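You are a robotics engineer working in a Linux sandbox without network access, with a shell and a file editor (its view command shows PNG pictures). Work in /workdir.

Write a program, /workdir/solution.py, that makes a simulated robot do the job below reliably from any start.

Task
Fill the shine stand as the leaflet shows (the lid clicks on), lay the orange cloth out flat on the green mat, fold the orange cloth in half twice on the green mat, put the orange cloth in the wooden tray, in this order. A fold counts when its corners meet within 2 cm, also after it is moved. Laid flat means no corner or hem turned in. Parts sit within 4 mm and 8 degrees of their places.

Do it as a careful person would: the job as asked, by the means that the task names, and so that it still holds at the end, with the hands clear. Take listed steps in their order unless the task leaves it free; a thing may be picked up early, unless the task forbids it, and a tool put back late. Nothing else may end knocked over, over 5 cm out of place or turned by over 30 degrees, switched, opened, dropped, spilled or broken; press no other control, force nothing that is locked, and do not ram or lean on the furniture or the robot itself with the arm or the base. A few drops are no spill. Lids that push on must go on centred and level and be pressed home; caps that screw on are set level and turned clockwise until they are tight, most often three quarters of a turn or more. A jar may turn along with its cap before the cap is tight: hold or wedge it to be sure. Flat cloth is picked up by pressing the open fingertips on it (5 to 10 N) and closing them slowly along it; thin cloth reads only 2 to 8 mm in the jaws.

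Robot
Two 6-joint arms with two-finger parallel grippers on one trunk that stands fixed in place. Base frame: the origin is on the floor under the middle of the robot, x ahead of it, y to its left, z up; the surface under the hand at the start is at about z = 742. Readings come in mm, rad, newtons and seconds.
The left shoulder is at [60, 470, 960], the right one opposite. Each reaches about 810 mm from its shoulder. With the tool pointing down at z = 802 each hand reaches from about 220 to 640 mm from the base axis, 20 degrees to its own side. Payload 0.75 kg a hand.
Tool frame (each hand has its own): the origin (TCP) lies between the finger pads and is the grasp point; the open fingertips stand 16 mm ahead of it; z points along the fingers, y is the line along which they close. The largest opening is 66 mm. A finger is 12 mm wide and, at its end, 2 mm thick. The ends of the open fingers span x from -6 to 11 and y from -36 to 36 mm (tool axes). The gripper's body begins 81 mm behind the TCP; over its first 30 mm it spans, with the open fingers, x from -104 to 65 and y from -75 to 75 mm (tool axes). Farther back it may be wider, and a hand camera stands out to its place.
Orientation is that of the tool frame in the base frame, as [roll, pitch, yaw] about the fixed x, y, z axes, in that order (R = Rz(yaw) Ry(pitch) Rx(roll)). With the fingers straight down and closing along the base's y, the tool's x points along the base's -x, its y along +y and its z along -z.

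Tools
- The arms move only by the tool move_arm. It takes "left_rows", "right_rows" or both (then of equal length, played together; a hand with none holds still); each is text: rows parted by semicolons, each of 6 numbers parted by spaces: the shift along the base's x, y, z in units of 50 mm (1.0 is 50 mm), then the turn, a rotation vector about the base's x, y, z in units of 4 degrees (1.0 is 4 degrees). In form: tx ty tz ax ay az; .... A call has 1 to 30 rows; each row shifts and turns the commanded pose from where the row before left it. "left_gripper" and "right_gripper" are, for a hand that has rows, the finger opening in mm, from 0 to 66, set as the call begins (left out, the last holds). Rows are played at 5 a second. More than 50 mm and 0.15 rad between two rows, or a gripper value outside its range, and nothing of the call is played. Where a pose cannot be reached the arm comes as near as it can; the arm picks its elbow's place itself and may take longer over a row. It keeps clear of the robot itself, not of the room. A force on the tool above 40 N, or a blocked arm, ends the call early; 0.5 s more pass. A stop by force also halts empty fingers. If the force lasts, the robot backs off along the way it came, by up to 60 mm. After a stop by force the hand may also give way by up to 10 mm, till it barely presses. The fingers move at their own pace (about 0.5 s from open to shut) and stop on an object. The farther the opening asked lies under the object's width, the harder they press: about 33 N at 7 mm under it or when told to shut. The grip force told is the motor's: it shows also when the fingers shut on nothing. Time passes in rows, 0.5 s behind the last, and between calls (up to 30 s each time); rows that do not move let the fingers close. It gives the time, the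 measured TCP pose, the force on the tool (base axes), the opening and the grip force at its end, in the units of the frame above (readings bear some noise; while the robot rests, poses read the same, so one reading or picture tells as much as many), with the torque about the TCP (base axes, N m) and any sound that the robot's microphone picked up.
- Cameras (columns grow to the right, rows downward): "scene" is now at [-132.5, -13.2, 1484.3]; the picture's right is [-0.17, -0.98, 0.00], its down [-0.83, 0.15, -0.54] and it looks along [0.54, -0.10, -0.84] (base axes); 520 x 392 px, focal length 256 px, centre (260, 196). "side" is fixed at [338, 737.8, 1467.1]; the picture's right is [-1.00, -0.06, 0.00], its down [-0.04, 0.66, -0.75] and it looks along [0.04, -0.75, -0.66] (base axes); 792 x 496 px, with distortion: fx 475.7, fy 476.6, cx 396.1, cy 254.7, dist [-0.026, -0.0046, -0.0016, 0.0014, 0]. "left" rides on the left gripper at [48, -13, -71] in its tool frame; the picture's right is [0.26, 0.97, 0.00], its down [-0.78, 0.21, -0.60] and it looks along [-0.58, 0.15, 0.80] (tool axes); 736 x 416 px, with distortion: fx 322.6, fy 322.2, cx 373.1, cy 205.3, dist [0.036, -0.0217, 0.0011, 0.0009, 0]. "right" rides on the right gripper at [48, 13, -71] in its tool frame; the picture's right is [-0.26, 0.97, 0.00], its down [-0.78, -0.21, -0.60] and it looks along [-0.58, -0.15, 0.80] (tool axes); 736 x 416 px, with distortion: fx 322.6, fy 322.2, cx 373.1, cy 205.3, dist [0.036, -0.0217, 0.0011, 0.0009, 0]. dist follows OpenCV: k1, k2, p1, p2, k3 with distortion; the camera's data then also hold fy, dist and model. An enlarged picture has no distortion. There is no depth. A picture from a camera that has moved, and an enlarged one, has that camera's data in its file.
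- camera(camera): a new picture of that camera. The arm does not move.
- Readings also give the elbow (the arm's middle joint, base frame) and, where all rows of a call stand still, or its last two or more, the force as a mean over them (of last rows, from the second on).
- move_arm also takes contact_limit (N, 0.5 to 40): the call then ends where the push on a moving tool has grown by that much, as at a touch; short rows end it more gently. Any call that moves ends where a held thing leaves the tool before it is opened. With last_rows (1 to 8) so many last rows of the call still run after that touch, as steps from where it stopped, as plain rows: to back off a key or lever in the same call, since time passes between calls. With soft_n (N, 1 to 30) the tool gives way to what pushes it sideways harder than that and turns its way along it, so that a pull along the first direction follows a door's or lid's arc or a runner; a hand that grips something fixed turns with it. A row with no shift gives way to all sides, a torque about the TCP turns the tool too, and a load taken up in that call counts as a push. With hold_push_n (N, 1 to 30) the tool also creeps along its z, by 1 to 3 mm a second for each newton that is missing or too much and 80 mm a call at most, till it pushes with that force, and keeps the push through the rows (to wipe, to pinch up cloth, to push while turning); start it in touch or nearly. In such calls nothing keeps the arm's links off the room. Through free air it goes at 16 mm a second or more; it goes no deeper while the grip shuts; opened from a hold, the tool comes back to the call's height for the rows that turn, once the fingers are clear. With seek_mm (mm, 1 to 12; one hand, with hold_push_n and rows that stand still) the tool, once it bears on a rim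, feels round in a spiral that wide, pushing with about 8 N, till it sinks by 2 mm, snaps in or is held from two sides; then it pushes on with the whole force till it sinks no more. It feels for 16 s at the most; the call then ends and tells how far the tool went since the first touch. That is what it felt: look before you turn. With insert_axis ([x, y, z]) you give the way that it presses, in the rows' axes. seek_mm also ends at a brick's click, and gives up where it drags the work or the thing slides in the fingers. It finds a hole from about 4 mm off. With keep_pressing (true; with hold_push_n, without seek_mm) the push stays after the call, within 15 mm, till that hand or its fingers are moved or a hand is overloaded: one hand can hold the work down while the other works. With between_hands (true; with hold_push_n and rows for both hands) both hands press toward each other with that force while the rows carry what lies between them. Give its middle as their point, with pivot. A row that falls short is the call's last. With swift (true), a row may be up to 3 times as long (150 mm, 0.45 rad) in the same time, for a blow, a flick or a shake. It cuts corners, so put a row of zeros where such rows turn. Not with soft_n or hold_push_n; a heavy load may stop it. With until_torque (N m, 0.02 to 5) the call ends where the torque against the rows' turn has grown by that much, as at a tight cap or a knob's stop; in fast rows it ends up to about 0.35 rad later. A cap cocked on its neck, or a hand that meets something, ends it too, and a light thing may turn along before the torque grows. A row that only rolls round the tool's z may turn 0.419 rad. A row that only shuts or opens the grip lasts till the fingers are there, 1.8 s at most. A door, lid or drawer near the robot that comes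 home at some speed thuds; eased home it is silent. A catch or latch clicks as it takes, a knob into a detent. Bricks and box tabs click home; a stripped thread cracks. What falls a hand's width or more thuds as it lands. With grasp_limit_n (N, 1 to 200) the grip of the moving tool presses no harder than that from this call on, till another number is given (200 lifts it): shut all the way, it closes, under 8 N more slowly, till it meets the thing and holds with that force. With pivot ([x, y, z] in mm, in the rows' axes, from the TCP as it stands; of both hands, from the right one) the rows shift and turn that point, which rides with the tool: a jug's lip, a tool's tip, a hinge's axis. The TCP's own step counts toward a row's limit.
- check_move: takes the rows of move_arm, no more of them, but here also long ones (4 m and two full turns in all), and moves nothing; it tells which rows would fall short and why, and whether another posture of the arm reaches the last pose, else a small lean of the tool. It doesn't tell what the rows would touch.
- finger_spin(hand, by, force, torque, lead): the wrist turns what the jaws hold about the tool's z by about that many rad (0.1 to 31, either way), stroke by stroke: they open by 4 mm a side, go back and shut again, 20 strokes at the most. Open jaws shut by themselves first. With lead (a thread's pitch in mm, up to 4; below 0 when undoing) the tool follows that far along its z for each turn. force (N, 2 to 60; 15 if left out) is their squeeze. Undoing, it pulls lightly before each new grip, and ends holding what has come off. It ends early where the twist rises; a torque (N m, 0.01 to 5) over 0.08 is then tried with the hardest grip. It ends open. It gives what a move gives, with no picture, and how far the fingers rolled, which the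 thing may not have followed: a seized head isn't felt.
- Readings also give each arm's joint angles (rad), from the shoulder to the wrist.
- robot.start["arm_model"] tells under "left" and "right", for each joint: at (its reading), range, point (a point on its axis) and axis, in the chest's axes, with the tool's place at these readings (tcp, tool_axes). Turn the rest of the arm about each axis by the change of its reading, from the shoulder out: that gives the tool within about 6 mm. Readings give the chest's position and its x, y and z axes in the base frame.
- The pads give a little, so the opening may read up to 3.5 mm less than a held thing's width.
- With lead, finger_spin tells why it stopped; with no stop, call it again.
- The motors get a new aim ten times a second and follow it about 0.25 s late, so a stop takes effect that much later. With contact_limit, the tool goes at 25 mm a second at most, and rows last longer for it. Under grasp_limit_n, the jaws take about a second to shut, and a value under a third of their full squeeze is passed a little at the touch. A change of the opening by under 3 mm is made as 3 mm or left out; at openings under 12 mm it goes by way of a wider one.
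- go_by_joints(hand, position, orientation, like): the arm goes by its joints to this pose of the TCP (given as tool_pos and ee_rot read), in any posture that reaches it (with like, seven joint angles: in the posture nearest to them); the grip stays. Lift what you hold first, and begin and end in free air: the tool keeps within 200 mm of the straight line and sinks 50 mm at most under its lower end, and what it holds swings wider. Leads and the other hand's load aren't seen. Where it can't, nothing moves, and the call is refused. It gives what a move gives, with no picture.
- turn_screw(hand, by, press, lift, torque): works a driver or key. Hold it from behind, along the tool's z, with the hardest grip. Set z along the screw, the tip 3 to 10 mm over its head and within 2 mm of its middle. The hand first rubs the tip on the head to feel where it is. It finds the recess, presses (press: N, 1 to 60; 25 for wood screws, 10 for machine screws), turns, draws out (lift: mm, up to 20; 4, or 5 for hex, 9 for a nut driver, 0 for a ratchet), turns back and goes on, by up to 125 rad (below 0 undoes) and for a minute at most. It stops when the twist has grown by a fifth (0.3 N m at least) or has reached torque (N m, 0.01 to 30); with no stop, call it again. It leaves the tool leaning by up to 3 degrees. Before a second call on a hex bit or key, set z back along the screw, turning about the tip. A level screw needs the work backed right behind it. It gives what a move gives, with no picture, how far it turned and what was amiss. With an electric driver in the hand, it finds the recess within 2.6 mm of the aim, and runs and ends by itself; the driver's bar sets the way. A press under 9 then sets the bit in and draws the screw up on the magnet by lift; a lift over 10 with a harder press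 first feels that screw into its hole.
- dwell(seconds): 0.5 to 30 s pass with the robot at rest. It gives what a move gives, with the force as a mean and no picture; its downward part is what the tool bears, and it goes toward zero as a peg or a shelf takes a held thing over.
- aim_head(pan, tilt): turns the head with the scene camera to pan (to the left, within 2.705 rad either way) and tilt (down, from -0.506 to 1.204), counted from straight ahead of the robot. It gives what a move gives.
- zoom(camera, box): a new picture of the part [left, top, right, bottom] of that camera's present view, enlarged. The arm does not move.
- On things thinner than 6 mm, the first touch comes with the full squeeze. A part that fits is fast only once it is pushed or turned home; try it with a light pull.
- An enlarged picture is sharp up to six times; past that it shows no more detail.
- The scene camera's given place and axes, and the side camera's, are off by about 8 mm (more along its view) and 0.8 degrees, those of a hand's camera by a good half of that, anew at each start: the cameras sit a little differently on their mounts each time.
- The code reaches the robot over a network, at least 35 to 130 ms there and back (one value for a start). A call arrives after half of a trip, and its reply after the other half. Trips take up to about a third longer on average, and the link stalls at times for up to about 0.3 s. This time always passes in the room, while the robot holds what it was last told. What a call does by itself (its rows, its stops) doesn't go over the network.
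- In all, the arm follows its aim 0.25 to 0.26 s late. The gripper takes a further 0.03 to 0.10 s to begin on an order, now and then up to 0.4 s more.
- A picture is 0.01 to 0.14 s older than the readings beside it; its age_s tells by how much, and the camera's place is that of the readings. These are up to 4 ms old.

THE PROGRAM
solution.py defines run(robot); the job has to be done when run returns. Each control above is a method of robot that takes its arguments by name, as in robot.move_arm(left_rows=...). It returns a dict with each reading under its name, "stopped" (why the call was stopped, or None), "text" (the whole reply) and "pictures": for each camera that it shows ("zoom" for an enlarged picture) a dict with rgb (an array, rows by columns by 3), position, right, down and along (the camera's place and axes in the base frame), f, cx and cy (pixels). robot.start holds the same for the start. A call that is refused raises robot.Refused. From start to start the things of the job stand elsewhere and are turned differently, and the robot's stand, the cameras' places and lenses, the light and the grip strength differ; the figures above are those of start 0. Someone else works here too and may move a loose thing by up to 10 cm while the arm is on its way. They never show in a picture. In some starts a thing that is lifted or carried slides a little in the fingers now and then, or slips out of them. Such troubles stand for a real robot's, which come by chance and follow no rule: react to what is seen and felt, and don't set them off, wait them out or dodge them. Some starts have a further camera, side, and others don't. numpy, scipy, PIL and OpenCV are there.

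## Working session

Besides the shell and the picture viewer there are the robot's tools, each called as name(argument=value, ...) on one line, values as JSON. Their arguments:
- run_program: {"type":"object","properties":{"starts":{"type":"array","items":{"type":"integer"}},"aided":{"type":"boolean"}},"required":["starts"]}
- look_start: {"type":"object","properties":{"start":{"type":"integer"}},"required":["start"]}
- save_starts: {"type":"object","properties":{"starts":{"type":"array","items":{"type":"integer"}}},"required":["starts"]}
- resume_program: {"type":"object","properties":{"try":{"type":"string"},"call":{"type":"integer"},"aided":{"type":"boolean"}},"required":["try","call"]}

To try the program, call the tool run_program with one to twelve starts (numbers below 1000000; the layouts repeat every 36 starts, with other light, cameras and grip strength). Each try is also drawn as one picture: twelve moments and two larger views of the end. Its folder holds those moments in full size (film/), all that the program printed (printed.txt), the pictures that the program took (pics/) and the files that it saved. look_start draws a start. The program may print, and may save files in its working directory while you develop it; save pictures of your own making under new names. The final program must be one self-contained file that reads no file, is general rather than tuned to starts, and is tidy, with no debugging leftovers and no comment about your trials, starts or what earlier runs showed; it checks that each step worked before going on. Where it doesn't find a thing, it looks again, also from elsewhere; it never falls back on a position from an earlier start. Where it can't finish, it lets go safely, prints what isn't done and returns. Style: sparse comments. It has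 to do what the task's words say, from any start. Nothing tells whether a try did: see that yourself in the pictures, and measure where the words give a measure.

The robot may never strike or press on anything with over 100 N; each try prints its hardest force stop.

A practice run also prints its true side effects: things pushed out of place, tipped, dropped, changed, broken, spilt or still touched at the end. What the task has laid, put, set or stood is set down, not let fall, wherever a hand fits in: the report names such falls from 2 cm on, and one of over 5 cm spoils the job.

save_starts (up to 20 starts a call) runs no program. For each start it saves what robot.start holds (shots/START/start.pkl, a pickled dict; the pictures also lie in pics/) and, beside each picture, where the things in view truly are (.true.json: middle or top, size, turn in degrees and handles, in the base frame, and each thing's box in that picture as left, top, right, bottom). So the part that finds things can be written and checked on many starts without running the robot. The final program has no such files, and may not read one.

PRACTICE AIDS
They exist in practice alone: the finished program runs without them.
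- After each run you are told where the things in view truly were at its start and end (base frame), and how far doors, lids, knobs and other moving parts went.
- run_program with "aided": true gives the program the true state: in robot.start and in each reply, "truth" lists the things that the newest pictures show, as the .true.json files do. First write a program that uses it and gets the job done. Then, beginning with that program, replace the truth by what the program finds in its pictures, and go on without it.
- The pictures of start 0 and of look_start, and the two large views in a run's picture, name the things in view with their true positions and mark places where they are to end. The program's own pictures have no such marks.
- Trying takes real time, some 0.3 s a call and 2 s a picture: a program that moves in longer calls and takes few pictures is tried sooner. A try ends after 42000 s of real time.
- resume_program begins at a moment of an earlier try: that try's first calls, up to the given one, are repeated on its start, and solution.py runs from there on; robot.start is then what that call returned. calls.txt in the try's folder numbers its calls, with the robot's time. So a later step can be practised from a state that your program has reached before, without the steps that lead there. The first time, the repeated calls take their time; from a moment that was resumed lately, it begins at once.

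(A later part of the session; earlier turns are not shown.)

```bash
cd /workdir; cat src/fill.py
```

```text
from devlib import *
from calib import *
from things import *
from clear import *

# ---------------------------------------------------------------- filling the stand

POCKET_FLOOR, HOLDER_TOP, LID_SEAT = 8.0, 28.0, 21.0
PAD = np.array([2.5, 0.0, 10.0])
ROBOT_BASE = Solid(Pose([-120, 0, 0]), (300, 700), 0, 870)
DOUBT = []  # DEV


class Part:
    """A loose part: where the fingertips take it, and its seat and the rim round that on the stand."""

    def __init__(self, kind, width, tip_z, spot, seat_z, rim_z, foot=TABLE_Z):
        self.kind, self.width, self.tip_z, self.foot = kind, width, tip_z, foot
        self.seat, self.depth = at_height(spot, seat_z), rim_z - seat_z
        self.rise = kind.height - tip_z + 14
        self.pose = self.doubted = None
        self.turns = np.radians(np.arange(-180, 180, 180 if kind.period else 15))
        half = kind.half + kind.radius
        self.points = (block(np.r_[-half, 0], np.r_[half, kind.height], 10) if kind.period
                       else lathe((kind.radius, 0), (kind.radius, kind.height))[::3])

    @property
    def solid(self):
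        return Solid(self.pose, self.kind.half, self.kind.radius, self.pose.p[2] + self.kind.height)

    def grip(self, yaw, tilt, shift):
        """The tool's pose in the part's frame."""
        axes = rot_z(yaw) @ rot_y(-tilt) @ TOOL_DOWN
        height = self.tip_z + 6 * np.cos(tilt) + 6 * abs(np.sin(tilt))
        return Pose(height * UP + shift * towards(yaw) - axes @ PAD, axes)


class Filling:
    def __init__(self, rig, mat):
        self.rig, self.mat, self.arm = rig, mat, rig.left
        self.tin = Part(TIN, 52, 13, TIN_POCKET, POCKET_FLOOR, STAND_TOP)
        self.lid = Part(LID, 54, 2, TIN_POCKET, POCKET_FLOOR + LID_SEAT, POCKET_FLOOR + TIN.height)
        self.brush = Part(BRUSH, 34, 15, SLOT, POCKET_FLOOR, STAND_TOP)
        self.bottle = Part(BOTTLE, 31, 28, BOTTLE_POCKET, POCKET_FLOOR, STAND_TOP)
        self.dauber = Part(DAUBER, 24, 82, BUSH, POCKET_FLOOR, BUSH_TOP, foot=TABLE_Z + 4)
        self.parts = [self.tin, self.lid, self.brush, self.bottle, self.dauber]
        self.middle = mat.apply([-40, 340, 0])
        self.stand, self.fixed = None, [ROBOT_BASE]

    def solids(self, but=None):
        return self.fixed + [part.solid for part in self.parts if part is not but and part.pose]

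    def close_views(self, point):
        views = [look_from_hand(self.rig, self.arm, point, turn) for turn in (-0.9, 0.4)]
        self.rig.park(self.arm)
        return views

    def head_view(self, point, radius):
        view = self.rig.head_view(point, radius)
        hide_arm(view, self.arm)
        return view

    def outlooks(self):
        """Views of the stand's surroundings, each with the half sides of what to search in it."""
        yield self.head_view(self.middle + 20 * UP, 330), (260, 280)
        yield self.head_view(self.middle + 20 * UP, 450), (330, 400)
        for shift in ((-90, -70, 0), (-90, 80, 0), (70, 80, 0), (70, -70, 0)):
            view = look_from_hand(self.rig, self.arm, self.middle + shift, distance=260)
            self.rig.park(self.arm)
            yield view, (330, 400)

    def locate(self, part, view, half):
        """Finds a loose part on the table or on top of the stand."""
        pose, support = part.kind.search(view, self.middle, half, part.foot)
        if pose:
            top = view.project(pose.p + part.kind.height * UP)
            raised = view.on_level(top, TABLE_Z + STAND_TOP + part.kind.height)
            if box_distance(self.stand.local(raised), STAND.half, 0) < 0:
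                pose, support = part.kind.search(view, raised, (90, 90), TABLE_Z + STAND_TOP)
        if part is self.dauber and part.pose and support <= DAUBER.enough:
            # It has room to lean in its holder.
            pose, support = fit_pose([view], DAUBER.pieces, Pose(part.pose.p), [0.1, 0.1, 0, 0.04, 0.04, 0],
                                     (12, 9, 6, 3, 1.5, 0.8))
        log('   ', part.kind.name, round(support, 2), end='')  # DEV
        if support > part.kind.enough:
            part.pose = pose
        return support > part.kind.enough

    def survey(self, first):
        """Looks for the parts from first on."""
        for view, half in self.outlooks():
            found = [self.locate(part, view, half) for part in self.parts[self.parts.index(first):]]
            log()  # DEV
            if found[0]:
                return view
            keep('lost', view)  # DEV
        raise Trouble("the %s was not found" % first.kind.name)

    def find_stand(self):
        for view, half in self.outlooks():
            self.stand, support = STAND.search(view, self.middle, half)
            if support > STAND.enough:
                break
        else:
            raise Trouble("the shine stand was not found")
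        plate = find_plate(view, self.middle, (300, 400))
        self.survey(self.dauber)
        pose, support = STAND.refine(self.close_views(self.stand.p + STAND_TOP * UP), self.stand)
        log('stand', round(support, 2), self.mat.local(self.stand.p), self.mat.local(pose.p), round((pose.yaw - self.mat.yaw) * 57, 2))  # DEV
        if support > STAND.enough:
            self.stand = pose
        self.fixed += [Solid(self.stand, STAND.half, 0, TABLE_Z + STAND_TOP),
                       post(self.stand.apply(at_height(BUSH, 0)), 12, TABLE_Z + BUSH_TOP),
                       Solid(Pose(self.dauber.pose.p, self.mat.R), (20, 20), 0, TABLE_Z + HOLDER_TOP + 2)]
        if plate:
            self.fixed += [Solid(*plate, 1, TABLE_Z + 9), Solid(plate[0], plate[1] - 15, 0, TABLE_Z + 28)]

    def goal(self, part):
        if part is self.lid:
            return Pose(self.tin.pose.p + LID_SEAT * UP)
        return self.stand @ Pose(part.seat, rot_z(np.pi / 2))

    def plan(self, part):
        """A grip and the part's pose in its seat; a slot that is too far otherwise is entered leaning."""
        goal = self.goal(part)
        for lean in (0, 0.2, 0.28) if part is self.brush else (0,):
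            planned = self.roomiest(part, Pose(goal.p + 14 * lean * UP, rot_y(-lean) @ goal.R))
            if planned:
                log('lean', lean)  # DEV
                return planned
        raise Trouble("the %s is out of reach" % part.kind.name)

    def merit(self, tool, points, solids):
        """How much room the hand has at that pose, less the strain on the arm."""
        arm = self.arm
        if not (arm.can_take(tool) and arm.can_take(tool.shifted(45 * UP))):
            return -np.inf
        q = arm.joints_for(tool)
        return min(clearance(tool, solids, points), 12) - 0.5 * q[5] ** 2 - 2 * q[3] ** 2 - 25 * max(0, q[1] - 0.85)

    def roomiest(self, part, goal):
        """The grip and the turn of the goal that leave the hand most room; None if there are none."""
        solids, turns = self.solids(part), part.turns
        wide, narrow = hand_points(min(66, part.width + 14)), hand_points(min(66, part.width + 8))
        best = (-np.inf,)
        for shift in (0, 12, -12) if part.kind.period else (0,):
            for tilt in np.radians([0, 8, -8, 16, -16, 22, -22, 28, -28, 34, -34, 40, -40, 48, 56]):
                grips = [part.grip(turn, tilt, shift) for turn in turns]
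                taking = np.array([self.merit(part.pose @ grip, wide, solids) for grip in grips])
                setting = np.array([self.merit(goal @ grip, narrow, solids[:1] + solids[2:]) for grip in grips])
                score = (min(taking.max(), setting.max()) + 0.2 * (taking.max() + setting.max())
                         - 8 * abs(tilt) - 0.05 * abs(shift))
                if score > best[0]:
                    best = score, grips[taking.argmax()], turns[setting.argmax()] - turns[taking.argmax()]
                    chosen = np.round([score, taking.max(), setting.max(), shift, tilt * 57.3])  # DEV
        if best[0] == -np.inf:
            return None
        log('plan', part.kind.name, chosen)  # DEV
        return best[1], goal.turned(best[2])

    def turned_clear(self, part, goal, grip):
        """The goal, turned where a changed grip would leave the hand too little room at it."""
        beside = [solid for solid in self.solids(part) if not solid.covers(goal.p)]
        hand = hand_points(min(66, part.width + 8))
        turns = sorted(part.turns, key=abs)
        merits = [min(self.merit(goal.turned(turn) @ grip, hand, beside), 3) - 3 * abs(turn) for turn in turns]
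        if np.argmax(merits): log('  TURNED', turns[np.argmax(merits)], merits[0], max(merits))  # DEV
        return goal.turned(turns[np.argmax(merits)])

    def travel(self, goal, points, solids, **options):
        """Goes to goal at the lowest height at which points, in the tool's frame, pass over everything."""
        arm = self.arm
        for lift in range(0, 160, 8):
            height = max(arm.aim.p[2], goal.p[2]) + lift
            ends = [arm.eased(Pose(at_height(pose.p, height), pose.R), 10) for pose in (arm.aim, goal)]
            if min(clearance(pose, solids, points) for pose in arm.line(*ends, 24)) > 9:
                break
        return self.rig.move({arm: ends + [goal]}, step=30, rest=3, **options)

    def withdraw(self, rise):
        arm = self.arm
        top = at_height(arm.aim.p, max(arm.aim.p[2] + rise + 10, TABLE_Z + 160))
        way = [arm.aim.shifted(rise * UP), arm.easy_tool(top, arm.aim.yaw), arm.home]
        if not self.rig.move({arm: way}, free=False):
            self.rig.move({arm: [arm.easy_tool(top, arm.aim.yaw), arm.home]})

    def holds(self, part):
        return abs(self.arm.opening - part.width) < 5

    def take(self, part):
        """Grips the part; returns the grip and the part's pose in its seat, or None."""
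        rig, arm = self.rig, self.arm
        overview = self.survey(part)
        grip, goal = self.plan(part)
        expected, opening = part.pose, min(66, part.width + 14)
        if not self.travel((expected @ grip).shifted(part.rise * UP), hand_points(66), self.solids(), grip=66):
            return None
        view = hand_view(rig, arm)
        turn = 0.03 if part.kind.period else 0
        pose, support = fit_pose([view], part.kind.pieces, expected, [1, 1, 1, 0, 0, turn])
        log('  near', round(support, 2), pose.p - expected.p, ptruth(rig, self.mat, part.kind, pose))  # DEV
        keep(part.kind.name + ' near', view, pose)  # DEV
        if support < 0.45 or norm(expected.twist_to(pose) * [1, 1, 1, 0, 0, 60]) > 5:
            # It has been moved, or it lies askew: that shows if it is found in the same place again.
            again = part.doubted is not None and norm(part.doubted - expected.p) < 3
            part.doubted = expected.p
            if not again:
                return None
            pose, support = fit_pose([view, overview], part.kind.pieces, expected, [5, 5, 5, 0.15, 0.15, 3 * turn],
                                     (12, 8, 5, 3, 1.5))
            log('  askew', round(support, 2), expected.twist_to(pose) * S6, ptruth(rig, self.mat, part.kind, pose))  # DEV
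        if support > 0.45:
            part.pose = pose
        tool = part.pose @ grip
        rig.move({arm: [tool.shifted((part.rise - 8) * UP)]}, grip=opening)
        rig.settle({arm: tool.shifted((part.rise - 9) * UP)}, 1.5, 2)
        if rig.move({arm: [tool]}, step=8, rest=1) and arm.pose.p[2] < tool.p[2] + 4:
            rig.move({arm: [tool]}, grip=0, grasp_limit_n=25, free=False)
            st(rig, '  shut', arm)  # DEV
            if self.holds(part):
                grip = part.pose.inverse() @ arm.pose
                return grip.shifted(-grip.R[:, 1] * (grip.p @ grip.R[:, 1])), goal
            rig.move({arm: [tool]}, grip=opening, free=False)
        return None

    def in_hand(self, part, grip):
        """Where the tool is on the held part, as the hand and the head see it."""
        arm = self.arm
        middle = arm.pose.apply(grip.local(part.kind.height / 2 * UP))
        views = [hand_view(self.rig, arm), self.head_view(middle, 140)]
        local = [view.placed(arm.pose.inverse() @ view.pose) for view in views]
        # The dauber's wooden shaft hangs before wood and brass.
        pieces = [(grip.local(points), ANY_EDGE if part is self.dauber and tint is YELLOW else tint)
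                  for points, tint in part.kind.pieces]
        spread = [3, 0.5, 2, 0 if part is self.brush else 0.005, 0.06, 0.005]
        slip, support = max((fit_pose(local, pieces, Pose(np.zeros(3)), spread, reaches, PAD)
                             for reaches in ((3, 1.5, 0.8), (6, 3, 1.5, 0.8), (14, 9, 6, 3, 1.5, 0.8))),
                            key=lambda fit: fit[1])
        log('  in hand', round(support, 2), slip.apply(PAD) - PAD, np.degrees(rotvec(slip.R)), ptruth(self.rig, self.mat, part.kind, arm.pose @ slip @ grip.inverse()))  # DEV
        keep(part.kind.name + ' held', views, arm.pose, grip, slip)  # DEV
        return grip @ slip.inverse() if support > 0.3 else grip

    def insert(self, tool, depth):
        """Lowers the held part by depth past a rim, stirring where it catches."""
        rig, arm = self.rig, self.arm
        tool = tool.shifted(-0.8 * towards(arm.outward(tool.p)))
        rig.move({arm: [tool.shifted((depth + 4) * UP)]}, step=5, rest=1)
        rig.settle({arm: tool.shifted((depth + 3) * UP)}, 1.0, 2)
        height, radii = depth, [3.5, 2.5, 2.5, 1.5]
        safely_in = np.clip(depth - 5, 3, 5)
        ways = np.r_[circle(np.zeros(3), 1, 12)[0], np.zeros((1, 3))]
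        for _ in range(10):
            level = height - 4.5 if height > max(depth - 7, 4.5) else min(height - 7, -1.5)
            rig.move({arm: [tool.shifted(level * UP)]}, step=2.5, rest=1, free=False)
            before, height = height, arm.pose.p[2] - tool.p[2]
            caught = height > min(before - 1, depth - 2.5)
            st(rig, '  down %.1f' % height, arm)  # DEV
            if height < (safely_in if caught else 2.5) or (caught and not radii) or arm.opening < 5:
                break
            if caught:
                radius = radii.pop()
                rig.play({arm: [arm.straining(tool.shifted(height * UP + radius * way), 2.5 * way - 4.5 * UP)
                                for way in ways]}, free=False)
                height = arm.pose.p[2] - tool.p[2]
                st(rig, '  stir', arm)  # DEV
                arm.aim_anew()
        return height < safely_in and arm.opening > 5

    def carry(self, part, grip, goal, depth):
        """Brings the held part into a seat of that depth; returns the last grip and whether it sank home."""
        rig, arm = self.rig, self.arm
        rig.move({arm: [arm.aim.shifted((36 if part is self.dauber else 12) * UP)]}, step=8, free=False)
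        for _ in range(5):
            points = np.r_[hand_points(part.width), grip.local(part.points)]
            if self.holds(part):
                goal = self.turned_clear(part, goal, grip)
                self.travel((goal @ grip).shifted((depth + 12) * UP), points, self.solids(part))
            if not self.holds(part):
                break
            planned, grip = grip, self.in_hand(part, grip)
            if norm(planned.twist_to(grip)[3:]) < 0.1 and self.insert(goal @ grip, depth):
                return grip, True
            peek(rig, goal.p + 25 * UP, 90)  # DEV
        return grip, False

    def press_lid(self, snaps):
        """Presses on the lid with the shut fingertips until it clicks."""
        rig, arm = self.rig, self.arm
        top = self.lid.pose.p + LID.height * UP
        tool = arm.easy_tool(top, arm.outward(top))
        tool = tool.shifted(-tool.R @ FINGERTIP)
        rig.move({arm: [tool.shifted(12 * UP)]}, grip=0, rest=3)
        rig.move({arm: [tool.shifted(1.5 * UP)]}, step=3, free=False)
        for force in (8, 16, 23, 29, 34, 38):
            if not rig.move({arm: [arm.aim]}, rows=3, rest=1, push=-force * UP) or rig.snaps > snaps:
                break
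        st(rig, '  pressed %d' % force, arm)  # DEV
        rig.move({arm: [tool.shifted(3 * UP), tool.shifted(25 * UP)]}, rows=3, free=False)
        rig.move({arm: [arm.aim]}, grip=66, rest=2, free=False)

    def sits(self, part, goal, views):
        """Whether the pictures show the part in its seat."""
        if part is self.dauber:
            pose, support = fit_pose(views, DAUBER.pieces[:1], goal, [0, 0, 1.5, 0.05, 0.05, 0], (9, 5, 3, 1.5))
        else:
            turns = [0, 0.02, 0.02] if part is self.brush else [0.02, 0.02, 0]
            pose, support = fit_pose(views, part.kind.pieces, goal, [1.5, 1.5, 1.5] + turns)
        middle = part.kind.height / 2 * UP
        log('  placed', round(support, 2), pose.apply(middle) - goal.apply(middle), goal.twist_to(pose)[3:] * 57, ptruth(self.rig, self.mat, part.kind, goal))  # DEV
        keep(part.kind.name + ' placed', views, pose)  # DEV
        part.pose = Pose(at_height(pose.apply(middle), goal.p[2]), goal.R)
        return (support > 0.3 and norm(pose.apply(middle) - goal.apply(middle)) < 5
                and norm(goal.twist_to(pose)[3:]) < 0.12)

    def checked(self, part, view):
        """Whether the part is in its seat; in doubt it is looked at from two more sides."""
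        goal = self.goal(part)
        overview = self.head_view(goal.p + 30 * UP, 140)
        if self.sits(part, goal, [view, overview]):
            if DOUBT: log('  DOUBT', self.sits(part, goal, self.close_views(goal.p + part.kind.height * UP) + [overview]))  # DEV
            return True
        return self.sits(part, goal, self.close_views(goal.p + part.kind.height * UP) + [overview])

    def put(self, part):
        rig, arm = self.rig, self.arm
        taken = self.take(part)
        if not taken:
            self.withdraw(part.rise)
            return False
        (grip, goal), snaps = taken, rig.snaps
        grip, home = self.carry(part, grip, goal, part.depth)
        if self.holds(part) and not home:
            self.carry(part, grip, part.pose, TABLE_Z + HOLDER_TOP - part.foot if part is self.dauber else 3)
        if self.holds(part):
            rig.move({arm: [arm.pose]}, rows=2, push=-2 * UP)
            rig.move({arm: [arm.aim]}, grip=min(66, part.width + 10), free=False)
        rig.move({arm: [arm.aim.shifted(part.rise * UP)]}, step=12, rest=3, free=False)
        if home and part is self.lid:
            part.pose = goal
            self.press_lid(snaps)
            home = rig.snaps > snaps
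        view = hand_view(rig, arm)
        self.withdraw(20)
        return home and self.checked(part, view)

    def fill(self):
        self.find_stand()
        for part in self.parts:
            if not any(self.put(part) for _ in range(5)):
                raise Trouble("the %s could not be set in its place" % part.kind.name)
        log('ALL FILLED'); snap(self.rig, 'stand', self.stand.p + 30 * UP, 200); checkpoint(self.rig, self.mat, 'filled')  # DEV
```

```bash
cd /workdir; cat src/core.py
```

```text
import copy
from contextlib import suppress

import cv2
import numpy as np
from scipy import ndimage
from scipy.optimize import least_squares
from scipy.spatial.transform import Rotation

# ---------------------------------------------------------------- geometry (mm, rad)

UP = np.array([0.0, 0.0, 1.0])
TOOL_DOWN = np.diag([-1.0, 1.0, -1.0])
POSE_SCALE = np.array([1, 1, 1, 0.003, 0.003, 0.003])
MAT_Z = 742.0
TABLE_Z = MAT_Z - 2


def rot(vector):
    return cv2.Rodrigues(np.asarray(vector, float))[0]


def rotvec(matrix):
    return Rotation.from_matrix(matrix).as_rotvec()


def rot_y(angle):
    c, s = np.cos(angle), np.sin(angle)
    return np.array([[c, 0, s], [0, 1, 0], [-s, 0, c]])


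def rot_z(angle):
    c, s = np.cos(angle), np.sin(angle)
    return np.array([[c, -s, 0], [s, c, 0], [0, 0, 1]])


def norm(vector):
    return np.linalg.norm(vector, axis=-1)


def unit(vector):
    vector = np.asarray(vector, float)
    return vector / (norm(vector)[..., None] + 1e-12)


def wrap(angle, period=2 * np.pi):
    return (angle + period / 2) % period - period / 2


def heading(vector):
    return np.arctan2(vector[1], vector[0])


def towards(angle):
    return np.array([np.cos(angle), np.sin(angle), 0.0])


def at_height(point, z):
    return np.array([point[0], point[1], z], float)


def meet_level(origin, rays, z):
    return origin + rays * ((z - origin[2]) / np.minimum(rays[..., 2], -0.02))[..., None]


def segment(a, b, count):
    """Points along a line, and its direction at each."""
    a, b = np.array(a, float), np.array(b, float)
    steps = (np.arange(count)[:, None] + 0.5) / count
    return a + steps * (b - a), np.tile(unit(b - a), (count, 1))


def join(curves):
    return [np.concatenate(column) for column in zip(*curves)]


def rectangle(centre, half_x, half_y, count, trim=0.0):
    signs = np.array([[1, 1, 0], [-1, 1, 0], [-1, -1, 0], [1, -1, 0]])
    corners = centre + signs * [half_x, half_y, 0]
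    return join(segment(a + trim * unit(b - a), b - trim * unit(b - a), count)
                for a, b in zip(corners, np.roll(corners, -1, 0)))


def circle(centre, radius, count):
    a = np.arange(count) * 2 * np.pi / count
    return (centre + radius * np.c_[np.cos(a), np.sin(a), 0 * a],
            np.c_[-np.sin(a), np.cos(a), 0 * a])


def box_distance(points, half, radius):
    """Signed distance in the plane from a rectangle that is grown by radius."""
    out = np.abs(points[..., :2]) - half
    return norm(np.maximum(out, 0)) + np.minimum(out.max(-1), 0) - radius


class Pose:
    def __init__(self, position, axes=None):
        self.p = np.array(position, float)
        self.R = np.eye(3) if axes is None else axes

    def __matmul__(self, other):
        return Pose(self.apply(other.p), self.R @ other.R)

    def apply(self, points):
        return np.asarray(points, float) @ self.R.T + self.p

    def local(self, points):
        return (np.asarray(points, float) - self.p) @ self.R

    def inverse(self):
        return Pose(-self.p @ self.R, self.R.T)

    def shifted(self, shift):
        return Pose(self.p + shift, self.R)

    def turned(self, angle):
        return Pose(self.p, self.R @ rot_z(angle))

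    def moved(self, twist):
        return Pose(self.p + twist[:3], rot(twist[3:6]) @ self.R)

    def twist_to(self, other):
        return np.r_[other.p - self.p, rotvec(other.R @ self.R.T)]

    @property
    def yaw(self):
        return heading(self.R[:, 1]) - np.pi / 2


class Trouble(Exception):
    """A step that could not be done."""


# ---------------------------------------------------------------- pictures

class View:
    """A picture with the camera that took it."""

    def __init__(self, picture):
        self.rgb = picture["rgb"]
        u, _, v = np.linalg.svd(np.c_[picture["right"], picture["down"], picture["along"]])
        self.pose = Pose(picture["position"], u @ v)
        self.focal = np.array([picture["f"], picture.get("fy", picture["f"])])
        self.centre = np.array([picture["cx"], picture["cy"]]) - 0.5
        self.dist = np.array(picture.get("dist", np.zeros(5)), float)
        self.size = np.array(self.rgb.shape[1::-1])
        self.hidden = np.zeros(self.rgb.shape[:2], np.uint8)

    def placed(self, pose):
        view = copy.copy(self)
        view.pose = pose
        return view

    def moved(self, twist):
        return self.placed(self.pose.moved(twist))

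    def project(self, points):
        local = self.pose.local(points)
        depth = np.maximum(local[..., 2], 1e-3)
        x, y = local[..., 0] / depth, local[..., 1] / depth
        if self.dist.any():
            k1, k2, p1, p2, k3 = self.dist
            r = np.minimum(x * x + y * y, 2.2)
            gain = 1 + r * (k1 + r * (k2 + r * k3))
            a, b = np.clip(x, -2, 2), np.clip(y, -2, 2)
            x = x * gain + 2 * p1 * a * b + p2 * (r + 2 * a * a)
            y = y * gain + p1 * (r + 2 * b * b) + 2 * p2 * a * b
        return np.stack([x, y], -1) * self.focal + self.centre

    def rays(self, pixels):
        flat = (np.asarray(pixels, float) - self.centre) / self.focal
        if self.dist.any():
            flat = cv2.undistortPoints(flat.reshape(-1, 1, 2), np.eye(3), self.dist).reshape(flat.shape)
        return np.concatenate([flat, np.ones(flat.shape[:-1] + (1,))], -1) @ self.pose.R.T

    def on_level(self, pixels, z):
        return meet_level(self.pose.p, self.rays(pixels), z)

    def inside(self, pixels, margin=0):
        return ((pixels >= margin) & (pixels <= self.size - 1 - margin)).all(-1)

    def scale(self, points):
        """Pixels to the millimetre."""
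        return self.focal[0] / np.maximum(self.pose.local(points)[..., 2], 1.0)

    def across(self, points, tangents):
        """Pixels of points on a curve, and the curve's normals in the picture."""
        pixels = self.project(points)
        along = unit(self.project(points + 0.2 * tangents) - pixels)
        return pixels, np.c_[-along[:, 1], along[:, 0]]


def sample(image, pixels):
    shape = pixels.shape[:-1]
    grid = np.clip(pixels, -9999, 9999).reshape(-1, shape[-1], 2).astype(np.float32)
    values = cv2.remap(image, grid[..., 0], grid[..., 1], cv2.INTER_LINEAR, borderMode=cv2.BORDER_REPLICATE)
    return values.reshape(shape + image.shape[2:])


def blur(image, sigma):
    return cv2.GaussianBlur(image.astype(np.float32), (0, 0), sigma)


def disc(radius):
    return cv2.getStructuringElement(cv2.MORPH_ELLIPSE, (2 * int(radius) + 1,) * 2)


def profiles(image, pixels, normals, offsets, spread=(0,)):
    """The image across a curve at each of its pixels, averaged a little along it."""
    along = np.c_[normals[:, 1], -normals[:, 0]][:, None]
    lines = pixels[:, None] + offsets[:, None] * normals[:, None]
    return np.mean([sample(image, lines + step * along) for step in spread], 0)


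def peaks(scores, offsets):
    """Offset and height of the highest peak in each row."""
    best = np.clip(scores.argmax(1), 1, len(offsets) - 2)
    a, b, c = (scores[np.arange(len(scores)), best + k] for k in (-1, 0, 1))
    part = np.clip(0.5 * (a - c) / np.minimum(a - 2 * b + c, -1e-9), -1, 1)
    return offsets[best] + part * (offsets[1] - offsets[0]), np.where((b >= a) & (b >= c), b, 0)


def greenness(rgb):
    smooth = blur(rgb, 0.7) + 6
    red, green, blue = np.moveaxis(smooth, -1, 0)
    return (green - red - 2 * np.maximum(blue - 1.15 * green, 0)) / (green + red)


def largest_blob(mask):
    count, labels, stats, _ = cv2.connectedComponentsWithStats(mask.astype(np.uint8))
    if count < 2:
        return np.zeros(mask.shape, np.uint8)
    return (labels == 1 + stats[1:, cv2.CC_STAT_AREA].argmax()).astype(np.uint8)


def outline(mask):
    contours = cv2.findContours(mask.astype(np.uint8), cv2.RETR_EXTERNAL, cv2.CHAIN_APPROX_NONE)[0]
    return max(contours, key=cv2.contourArea)[:, 0].astype(float)


def solve(residuals, start, scale, **options):
    """Robust least squares with steps sized by scale."""
    scale = np.asarray(scale, float)

    def jacobian(x):
        here = residuals(x)
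        return np.array([(residuals(x + step) - here) / step.sum() for step in np.diag(scale * 0.1)]).T

    options = {"loss": "soft_l1", "max_nfev": 25, "xtol": 1e-4, "ftol": 1e-5, **options}
    return least_squares(residuals, start, jacobian, x_scale=scale, **options)


# ---------------------------------------------------------------- arms

UPPER_ARM, ELBOW_OFFSET, FOREARM, HAND = 305.85, 0.196, 300.0, 200.0
STIFFNESS = np.array([300e3, 300e3, 220e3, 100e3, 100e3, 30e3])  # N mm / rad
FINGERTIP = np.array([3.0, 0.0, 16.0])
# Calibration: joint zeros, camera shift and turn on its mount, shift of the shoulder.
CALIBRATION_SPREAD = np.array([0.025, 0.01, 0.01, 0.05, 0.04, 0.05, 4, 4, 4, 0.008, 0.008, 0.008, 14, 14, 2.5])


class Arm:
    def __init__(self, side, start):
        self.side = side
        model = start["arm_model"][side]
        self.shoulder = np.round(np.add(model["point"][1], start["chest position"]))
        self.sense = np.sign(model["axis"][0][2])
        self.limits = np.delete(model["range"], 2, 0)
        self.calibration = np.zeros(15)
        # How far each joint's command has to lead it while it turns backward, and forward.
        self.lead = np.array([[-3, -26, -23, -4, -5, -8], [3, -4, 0, 4, 5, 8]]) / 1000
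        self.drift = np.zeros(6)
        self.push = np.zeros(3)
        self.read(start)
        self.mount_as_read = self.reading.inverse() @ View(start["pictures"][side]).pose
        self.command = self.reading
        self.aim = self.pose

    def read(self, reply):
        axes = Rotation.from_euler("xyz", reply[self.side + "_ee_rot"]).as_matrix()
        self.reading = Pose(reply[self.side + "_tool_pos"], axes)
        self.cocked = reply[self.side + "_joint angles"][5] < 0  # the wrist is bent back
        self.joints = self.inverse(self.reading)
        self.opening = reply[self.side + "_opening"]
        self.force = np.array(reply.get(self.side + "_mean force", reply[self.side + "_force"]))

    def chain(self, q):
        """Tool pose, and a point and the direction of each joint's axis."""
        waist = rot_z(self.sense * q[0])
        elbow = self.shoulder + waist @ rot_y(q[1] + ELBOW_OFFSET) @ UP * UPPER_ARM
        forearm = waist @ rot_y(q[1] + q[2]) @ rot_z(self.sense * q[3])
        wrist = elbow + forearm[:, 2] * FOREARM
        axes = forearm @ rot_y(q[4]) @ rot_z(self.sense * q[5])
        points = [self.shoulder, self.shoulder, elbow, wrist, wrist, wrist]
        directions = [self.sense * UP, waist[:, 1], waist[:, 1], self.sense * forearm[:, 2],
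                      forearm[:, 1], self.sense * axes[:, 2]]
        return Pose(wrist + axes[:, 2] * HAND, axes), np.array(points), np.array(directions)

    def forward(self, q):
        return self.chain(q)[0]

    def inverse(self, pose):
        wrist = pose.p - pose.R[:, 2] * HAND - self.shoulder
        span = min(norm(wrist), UPPER_ARM + FOREARM - 0.01)
        lift = np.arccos((span ** 2 + UPPER_ARM ** 2 - FOREARM ** 2) / (2 * span * UPPER_ARM))
        bend = np.arccos((span ** 2 - UPPER_ARM ** 2 - FOREARM ** 2) / (2 * UPPER_ARM * FOREARM))
        q0 = heading(wrist)
        q1 = np.arctan2(norm(wrist[:2]), wrist[2]) - lift - ELBOW_OFFSET
        q2 = bend + ELBOW_OFFSET
        m = (rot_z(q0) @ rot_y(q1 + q2)).T @ pose.R
        q3, q4, q5 = heading(m[:, 2]), np.arccos(np.clip(m[2, 2], -1, 1)), np.arctan2(m[2, 1], -m[2, 0])
        if self.cocked:
            q3, q4, q5 = wrap(q3 + np.pi), -q4, wrap(q5 + np.pi)
        return np.array([self.sense * q0, q1, q2, self.sense * q3, q4, self.sense * q5])

    def true_pose(self, q, calibration):
        return self.forward(q + calibration[:6]).shifted(calibration[12:])

    def mount(self, calibration):
        return self.mount_as_read.moved(calibration[6:12])

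    def camera(self, q, calibration):
        return self.true_pose(q, calibration) @ self.mount(calibration)

    @property
    def pose(self):
        return self.true_pose(self.joints, self.calibration)

    def joints_for(self, pose):
        return self.inverse(pose.shifted(-self.calibration[12:])) - self.calibration[:6]

    def reaches(self, pose, margin=12.0):
        wrist = pose.p - pose.R[:, 2] * HAND - self.calibration[12:]
        return norm(wrist - self.shoulder) < UPPER_ARM + FOREARM - margin

    def overreach(self, wrists, ways):
        """By about how many mm the wrist's places, with the tool along ways, lie beyond easy reach."""
        wrists = wrists - self.shoulder - self.calibration[12:]
        span, out = norm(wrists), unit(wrists * [1, 1, 0])
        lift = np.arccos(np.minimum(span / (UPPER_ARM + FOREARM), 1))
        pitch = np.arccos(wrists[..., 2] / span)
        forearm = out * np.sin(pitch + lift)[..., None] + UP * np.cos(pitch + lift)[..., None]
        bend = np.arccos(np.clip((forearm * ways).sum(-1), -1, 1))
        return np.max([0 * span, span - UPPER_ARM - FOREARM + 17, 200 * (0.2 - bend),
                       150 * (pitch - lift - ELBOW_OFFSET - self.calibration[1] - self.limits[1, 1] + 0.04)], 0)

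    def can_take(self, pose):
        q = self.joints_for(pose)
        return (self.reaches(pose) and q[4] > 0.25
                and (q > self.limits[:, 0] + 0.08).all() and (q < self.limits[:, 1] - 0.08).all())

    def outward(self, point):
        return heading(np.asarray(point) - self.shoulder)

    def tool(self, point, yaw, lean=0.0):
        """The tool at point, turned by yaw, its fingers leaning away from the shoulder."""
        out = self.outward(point)
        return Pose(point, rot_z(out) @ rot_y(-lean) @ rot_z(yaw - out) @ TOOL_DOWN)

    @property
    def home(self):
        return self.tool(self.shoulder + [230, 0, 70], 0.0)

    def eased(self, pose, margin=14.0):
        """The pose, leaning further where the arm would not reach it."""
        lean = rot(0.03 * np.cross(towards(self.outward(pose.p)), UP))
        for _ in range(50):
            if not self.reaches(pose, margin):
                pose = Pose(pose.p, lean @ pose.R)
        return pose

    def unwound(self, pose):
        """The pose, rolled back where the last joint would come to its end."""
        roll = self.joints[5] + wrap(self.joints_for(pose)[5] - self.joints[5])
        excess = roll - np.clip(roll, *(self.limits[5] + [0.07, -0.07]))
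        return pose.turned(-self.sense * excess)

    def easy_tool(self, point, yaw, lean=0.0):
        return self.eased(self.tool(point, yaw, lean), 25)

    def straightened(self, pose, bend):
        """The pose, swung about the fingertips till the wrist is bent by just that much."""
        tip = pose.apply(FINGERTIP)
        line, long = tip - self.shoulder - self.calibration[12:], FOREARM + HAND + FINGERTIP[2]
        steeper = np.arccos((norm(line) ** 2 + long ** 2 - UPPER_ARM ** 2) / (2 * norm(line) * long))
        way = rot((steeper + bend * FOREARM / long) * unit(np.cross(UP, line))) @ unit(line)
        axes = rot(unit(np.cross(pose.R[:, 2], way)) * np.arccos(pose.R[:, 2] @ way)) @ pose.R
        return Pose(tip - axes @ FINGERTIP, axes)

    def give(self, pose):
        """How far each joint yields to a force at the tool."""
        _, points, directions = self.chain(self.joints_for(pose))
        return np.cross(directions, pose.p - points) / STIFFNESS[:, None]

    def straining(self, pose, force):
        """The pose to aim at so as to push with force while held at pose."""
        return self.true_pose(self.joints_for(pose) + self.give(pose) @ force, self.calibration)

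    def row(self, pose, push):
        """The next row, allowing for the sag, friction and give of the joints."""
        q, levers = self.joints_for(pose), self.give(pose)
        change = q - self.joints_for(self.aim) + levers @ (push - self.push)
        self.drift = np.clip(self.drift + change / 0.0015, -1, 1)
        backward, forward = self.lead[0] - [0, 0.02 * (np.sin(q[1]) - 0.2), 0, 0, 0, 0], self.lead[1]
        lead = backward + (forward - backward) * (self.drift + 1) / 2
        twist = self.command.twist_to(self.forward(q + lead + levers @ push))
        twist /= max(1, norm(twist[:3]) / 49.5, norm(twist[3:]) / 0.148)
        self.command, self.aim, self.push = self.command.moved(twist), pose, push
        return " ".join("%.5f" % v for v in np.r_[twist[:3] / 50, np.degrees(twist[3:]) / 4])

    def learn(self):
        """Adapts the leads to what a move in free air fell short by."""
        miss = np.clip(self.joints_for(self.aim) - self.joints, -0.008, 0.008)
        self.lead += 0.45 * miss * np.array([self.drift < -0.7, self.drift > 0.7])

    def aim_anew(self):
        """Lets the next move begin where the tool really is."""
        self.aim, self.drift = self.pose, np.zeros(6)

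    def restart(self, command):
        self.aim_anew()
        self.command, self.push = command, np.zeros(3)

    def line(self, start, goal, count):
        """Poses along a straight line; the tool turns the way that the wrist allows."""
        def split(pose):
            swing = np.cross(-UP, pose.R[:, 2])
            swing = unit(swing) * np.arccos(np.clip(-pose.R[2, 2], -1, 1))
            out = self.outward(pose.p)
            return np.r_[pose.p, swing, out + wrap(Pose(pose.p, rot(-swing) @ pose.R).yaw - out)]

        a, b = split(start), split(goal)
        if abs(wrap(b[6] - a[6])) < 1:
            b[6] = a[6] + wrap(b[6] - a[6])
        count = max(count, int(np.ceil(norm((b - a)[3:]) / 0.125)))
        return [Pose(v[:3], rot(v[3:6]) @ rot_z(v[6]) @ TOOL_DOWN) for v in np.linspace(a, b, count + 1)[1:]]


class Rig:
    """The robot, in a frame in which the mat lies level."""

    def __init__(self, robot):
        self.robot = robot
        self.left, self.right = self.arms = [Arm(side, robot.start) for side in ("left", "right")]
        self.head, self.obstacles = None, []
        self.reply = robot.start
        self.snaps = 0

    def take(self, reply):
        self.reply = reply
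        self.snaps += any(line.startswith("heard") and ("snap" in line or "click" in line)
                          for line in reply["text"].splitlines())
        for arm in self.arms:
            arm.read(reply)
        return reply

    def play(self, paths, grip=None, push=None, free=True, **options):
        """Plays equally long lists of poses; each hand's push (N) goes over to push on the way."""
        count = len(next(iter(paths.values())))
        pushes = {arm: np.linspace(arm.push, np.zeros(3) if push is None else push, count + 1)[1:] for arm in paths}
        for first in range(0, count, 30):
            call = dict(options)
            for arm, poses in paths.items():
                rows = map(arm.row, poses[first:first + 30], pushes[arm][first:first + 30])
                call[arm.side + "_rows"] = ";".join(rows)
                if grip is not None:
                    call[arm.side + "_gripper"] = float(grip[arm] if isinstance(grip, dict) else grip)
            reply = self.take(self.robot.move_arm(**call))
            if reply["stopped"] or "out of reach" in reply["text"]:
                for arm in paths:
                    self.jump(arm, arm.pose.shifted(2 * UP), arm.cocked)
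                return False
        if free and push is None:
            for arm in paths:
                arm.learn()
        return True

    def move(self, routes, step=40.0, rows=1, rest=0, **options):
        """Moves each hand through its list of poses in straight lines, step mm a row."""
        paths = {arm: [arm.aim] for arm in routes}
        for goals in zip(*routes.values()):
            legs = [(arm, paths[arm][-1], goal) for arm, goal in zip(routes, goals)]
            count = max(len(arm.line(a, b, max(rows, int(np.ceil(norm(b.p - a.p) / step))))) for arm, a, b in legs)
            for arm, a, b in legs:
                paths[arm] += arm.line(a, b, count)
        return self.play({arm: path[1:] + path[-1:] * rest for arm, path in paths.items()}, **options)

    def settle(self, goals, tolerance=1.0, tries=4):
        """Corrects the hands in free air until they are at their goals."""
        for _ in range(tries):
            off = [arm for arm, goal in goals.items()
                   if norm(arm.pose.twist_to(goal) * [1, 1, 0.5, 50, 50, 20]) > tolerance]
            if not off:
                break
            for arm in off:
                arm.aim_anew()
            self.move({arm: [goals[arm]] for arm in off}, step=10, rest=1)

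    def jump(self, arm, pose, cocked=False):
        """An absolute move, after which the commanded pose is known."""
        arm.cocked = cocked
        q = arm.joints_for(pose) + arm.lead.mean(0)
        command = arm.forward(q)
        try:
            done = not self.take(self.robot.go_by_joints(
                hand=arm.side, position=command.p.tolist(), like=np.insert(q, 2, 0).tolist(),
                orientation=Rotation.from_matrix(command.R).as_euler("xyz").tolist()))["stopped"]
        except self.robot.Refused:
            done = False
            arm.read(self.reply)
        arm.restart(command if done else arm.reading)
        return done

    def jump_near(self, arm, pose, cocked=False):
        shifts = [0, 0, 0], [0, -30, 40], [30, -60, 80], [-40, 0, 100]
        return any(self.jump(arm, pose.shifted(shift), cocked) for shift in shifts)

    def park(self, *arms):
        for arm in arms or self.arms:
            if arm.cocked or abs(arm.joints[3] + arm.joints[5]) > 2.8:
                self.jump_near(arm, arm.home)
        self.move({arm: [arm.home] for arm in arms or self.arms})

    def head_view(self, point, radius):
        """An enlarged picture from the head that reaches radius mm to each side of point."""
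        size = self.head.size
        half = np.minimum(radius * self.head.scale(point) * size / size[0], size / 2)
        centre = np.clip(self.head.project(point), half, size - half)
        box = [float(v) for v in np.r_[centre - half, centre + half]]
        return View(self.robot.zoom(camera="scene", box=box)["pictures"]["zoom"]).placed(self.head.pose)
```

```bash
cd /workdir; cat runs/102_start696/log.txt | cut -c1-220 | head -150; ls runs/102_start696 runs/102_start696/pics | head -100
```

```text
left 7 7 [0.23, 0.15, 0.14, 0.21, 0.1, 0.12, 0.09] [0.6, 0.3, -0.6, -0.5, -0.1, -0.1, -1.3, 0.2, 0.4, 0.4, 0.9, 1.8, -0.1, 1.7, -0.5] 62 0.36
right 7 7 [0.26, 0.24, 0.16, 0.28, 0.08, 0.12, 0.26] [-0.6, 0.3, -0.2, 0.6, 0.6, -0.3, -0.0, 0.7, 0.2, 0.2, 1.5, -1.3, -0.0, 1.7, 0.4] 64 0.37
    dauber 0.71
stand 0.85 [ 25.5 325.2  -2. ] [ 25.6 325.1  -2. ] -0.03
    wax tin 1.0    tin lid 0.98    brush 0.97    bottle 0.99    dauber 0.72
plan wax tin [15. 12. 11.  0.  8.]
lean 0
  near 0.0 [0. 0. 0.] TRUE 33.8 45.7 -0.5 t0
    wax tin 1.0    tin lid 0.98    brush 0.98    bottle 1.0    dauber 0.69
plan wax tin [15. 12. 11.  0.  8.]
lean 0
  near 1.0 [ 0.1 -0.5 -0.4] TRUE -0.6 -0.1 -0.1 t0
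  shut 48 l 0.3 2.9 -1.1 F-2 3 3 o51.0
  in hand 1.0 [ 0.2 -0.  -0.4] [-0.1  0.1  0. ] TRUE 0.2 -0.1 -0.1 t1
  down 4.3 56 l 0.2 0.4 -1.2 F1 0 1 o51.0
  down -0.2 57 l 0.6 -0.0 2.5 F1 -1 8 o51.0
  placed 1.0 [-0.2  0.3  0.1] [0.1 0.5 0. ] TRUE -0.2 0.8 -0.5 t0
    tin lid 0.98    brush 0.97    bottle 0.99    dauber 0.68
plan tin lid [ 3.  3.  5.  0. 16.]
lean 0
  near 0.74 [ 0.8 -1.1 -1.1] TRUE -0.4 1.5 1.1 t0
  shut 69 l 1.8 -1.6 1.4 F-1 0 4 o52.8
  in hand 0.75 [-0.2  0.3  0.4] [ 0.  -0.8 -0. ] TRUE -1.8 0.8 1.4 t0
  down 2.8 77 l 0.6 -0.9 -0.7 F1 -1 2 o52.8
  down 0.3 78 l 1.4 -1.3 4.5 F-2 1 8 o52.8
TEXT 85 heard: snap
  pressed 16 85 l -2.3 -1.8 -1.4 F2 -2 19 o0.0
  placed 0.82 [-0.5 -0.1  0.1] [0.6 0.2 0. ] TRUE -1.0 0.5 0.0 t0
    brush 0.98    bottle 1.0    dauber 0.7
plan brush [-12.   4.  -7. -12.  28.]
lean 0
  near 0.92 [ 0.3 -1.   0.3] TRUE -0.3 0.7 -0.3 t0
  shut 98 l 0.6 0.3 -2.2 F-5 6 2 o34.2
  in hand 0.95 [-0.8 -0.3  0.7] [ 0.  -0.2 -0.8] TRUE 0.5 0.1 0.1 t0
  down 2.8 106 l -0.3 -0.6 -2.7 F1 0 2 o34.2
  down 0.1 107 l -0.5 -0.5 4.3 F-9 4 7 o34.2
  placed 0.76 [-1.3  1.6  0.2] [-0.2  0.  -0. ] TRUE -1.2 1.0 0.0 t0
    bottle 1.0    dauber 0.7
plan bottle [11. 10. 11.  0. 22.]
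lean 0
  near 0.92 [ 0.3 -0.5 -0.5] TRUE -0.3 0.1 0.5 t0
  shut 121 l 0.9 2.8 0.3 F1 -1 2 o29.6
    bottle 0.0    dauber 0.67
    bottle 0.34    dauber 0.71
TEXT 129 heard: thud
    bottle 0.2    dauber 0.61
    bottle 0.16    dauber 0.63
    bottle 0.29    dauber 0.0
    bottle 0.35    dauber 0.0
TROUBLE the bottle was not found
runs/102_start696:
calls.txt
film
film.png
k01 wax tin near.pkl
k02 wax tin near.pkl
k03 wax tin held.pkl
k04 wax tin placed.pkl
k05 tin lid near.pkl
k06 tin lid held.pkl
k07 tin lid placed.pkl
k08 brush near.pkl
k09 brush held.pkl
k10 brush placed.pkl
k11 bottle near.pkl
k12 lost.pkl
k13 lost.pkl
k14 lost.pkl
k15 lost.pkl
k16 lost.pkl
k17 lost.pkl
log.txt
pics
printed.txt
solution.py

runs/102_start696/pics:
000_left.json
000_left.png
000_right.json
000_right.png
000_scene.json
000_scene.png
000_side.json
000_side.png
006_scene.json
006_scene.png
007_zoom.json
007_zoom.png
009_left.json
009_left.png
010_right.json
010_right.png
013_left.json
013_left.png
014_right.json
014_right.png
016_left.json
016_left.png
017_right.json
017_right.png
020_left.json
020_left.png
021_right.json
021_right.png
023_left.json
023_left.png
024_right.json
024_right.png
027_left.json
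027_left.png
028_right.json
028_right.png
030_left.json
030_left.png
031_right.json
031_right.png
034_side.json
034_side.png
035_zoom.json
035_zoom.png
036_zoom.json
036_zoom.png
038_left.json
038_left.png
041_left.json
041_left.png
043_zoom.json
043_zoom.png
046_left.json
046_left.png
048_zoom.json
048_zoom.png
051_left.json
051_left.png
060_left.json
060_left.png
061_zoom.json
061_zoom.png
072_left.json
072_left.png
075_zoom.json
075_zoom.png
076_zoom.json
076_zoom.png
079_left.json
079_left.png
086_left.json
086_left.png
087_zoom.json
```

```bash
cd /workdir; tail -32 runs/102_start696/calls.txt | cut -c1-260; ls runs/102_start696/pics | tail -30; cat runs/102_start696/printed.txt | tail
```

```text
110 161.0 s move_arm
111 161.0 s camera
112 165.2 s move_arm
113 165.3 s zoom
114 165.4 s zoom
115 171.0 s move_arm
116 171.1 s camera
117 172.4 s move_arm
118 173.4 s move_arm
119 174.4 s move_arm
120 176.4 s move_arm
121 177.6 s move_arm
122 178.7 s move_arm
123 184.3 s move_arm
124 186.5 s move_arm
125 186.6 s camera
126 190.2 s move_arm
127 190.2 s zoom
128 190.4 s zoom
129 193.8 s move_arm
130 193.8 s camera
131 196.4 s move_arm
132 199.2 s move_arm
133 199.2 s camera
134 201.2 s move_arm
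135 204.4 s move_arm
136 204.5 s camera
137 206.8 s move_arm
138 210.7 s move_arm
139 210.8 s camera
140 213.8 s move_arm
141 214.8 s move_arm
108_zoom.json
108_zoom.png
110_left.json
110_left.png
121_left.json
121_left.png
122_zoom.json
122_zoom.png
131_left.json
131_left.png
133_zoom.json
133_zoom.png
134_zoom.json
134_zoom.png
137_left.json
137_left.png
147_left.json
147_left.png
149_zoom.json
149_zoom.png
150_zoom.json
150_zoom.png
152_left.json
152_left.png
156_left.json
156_left.png
159_left.json
159_left.png
163_left.json
163_left.png
Stopped: the bottle was not found. Not done: fill the shine stand; lay the cloth flat and fold it twice; put the cloth in the tray.
```

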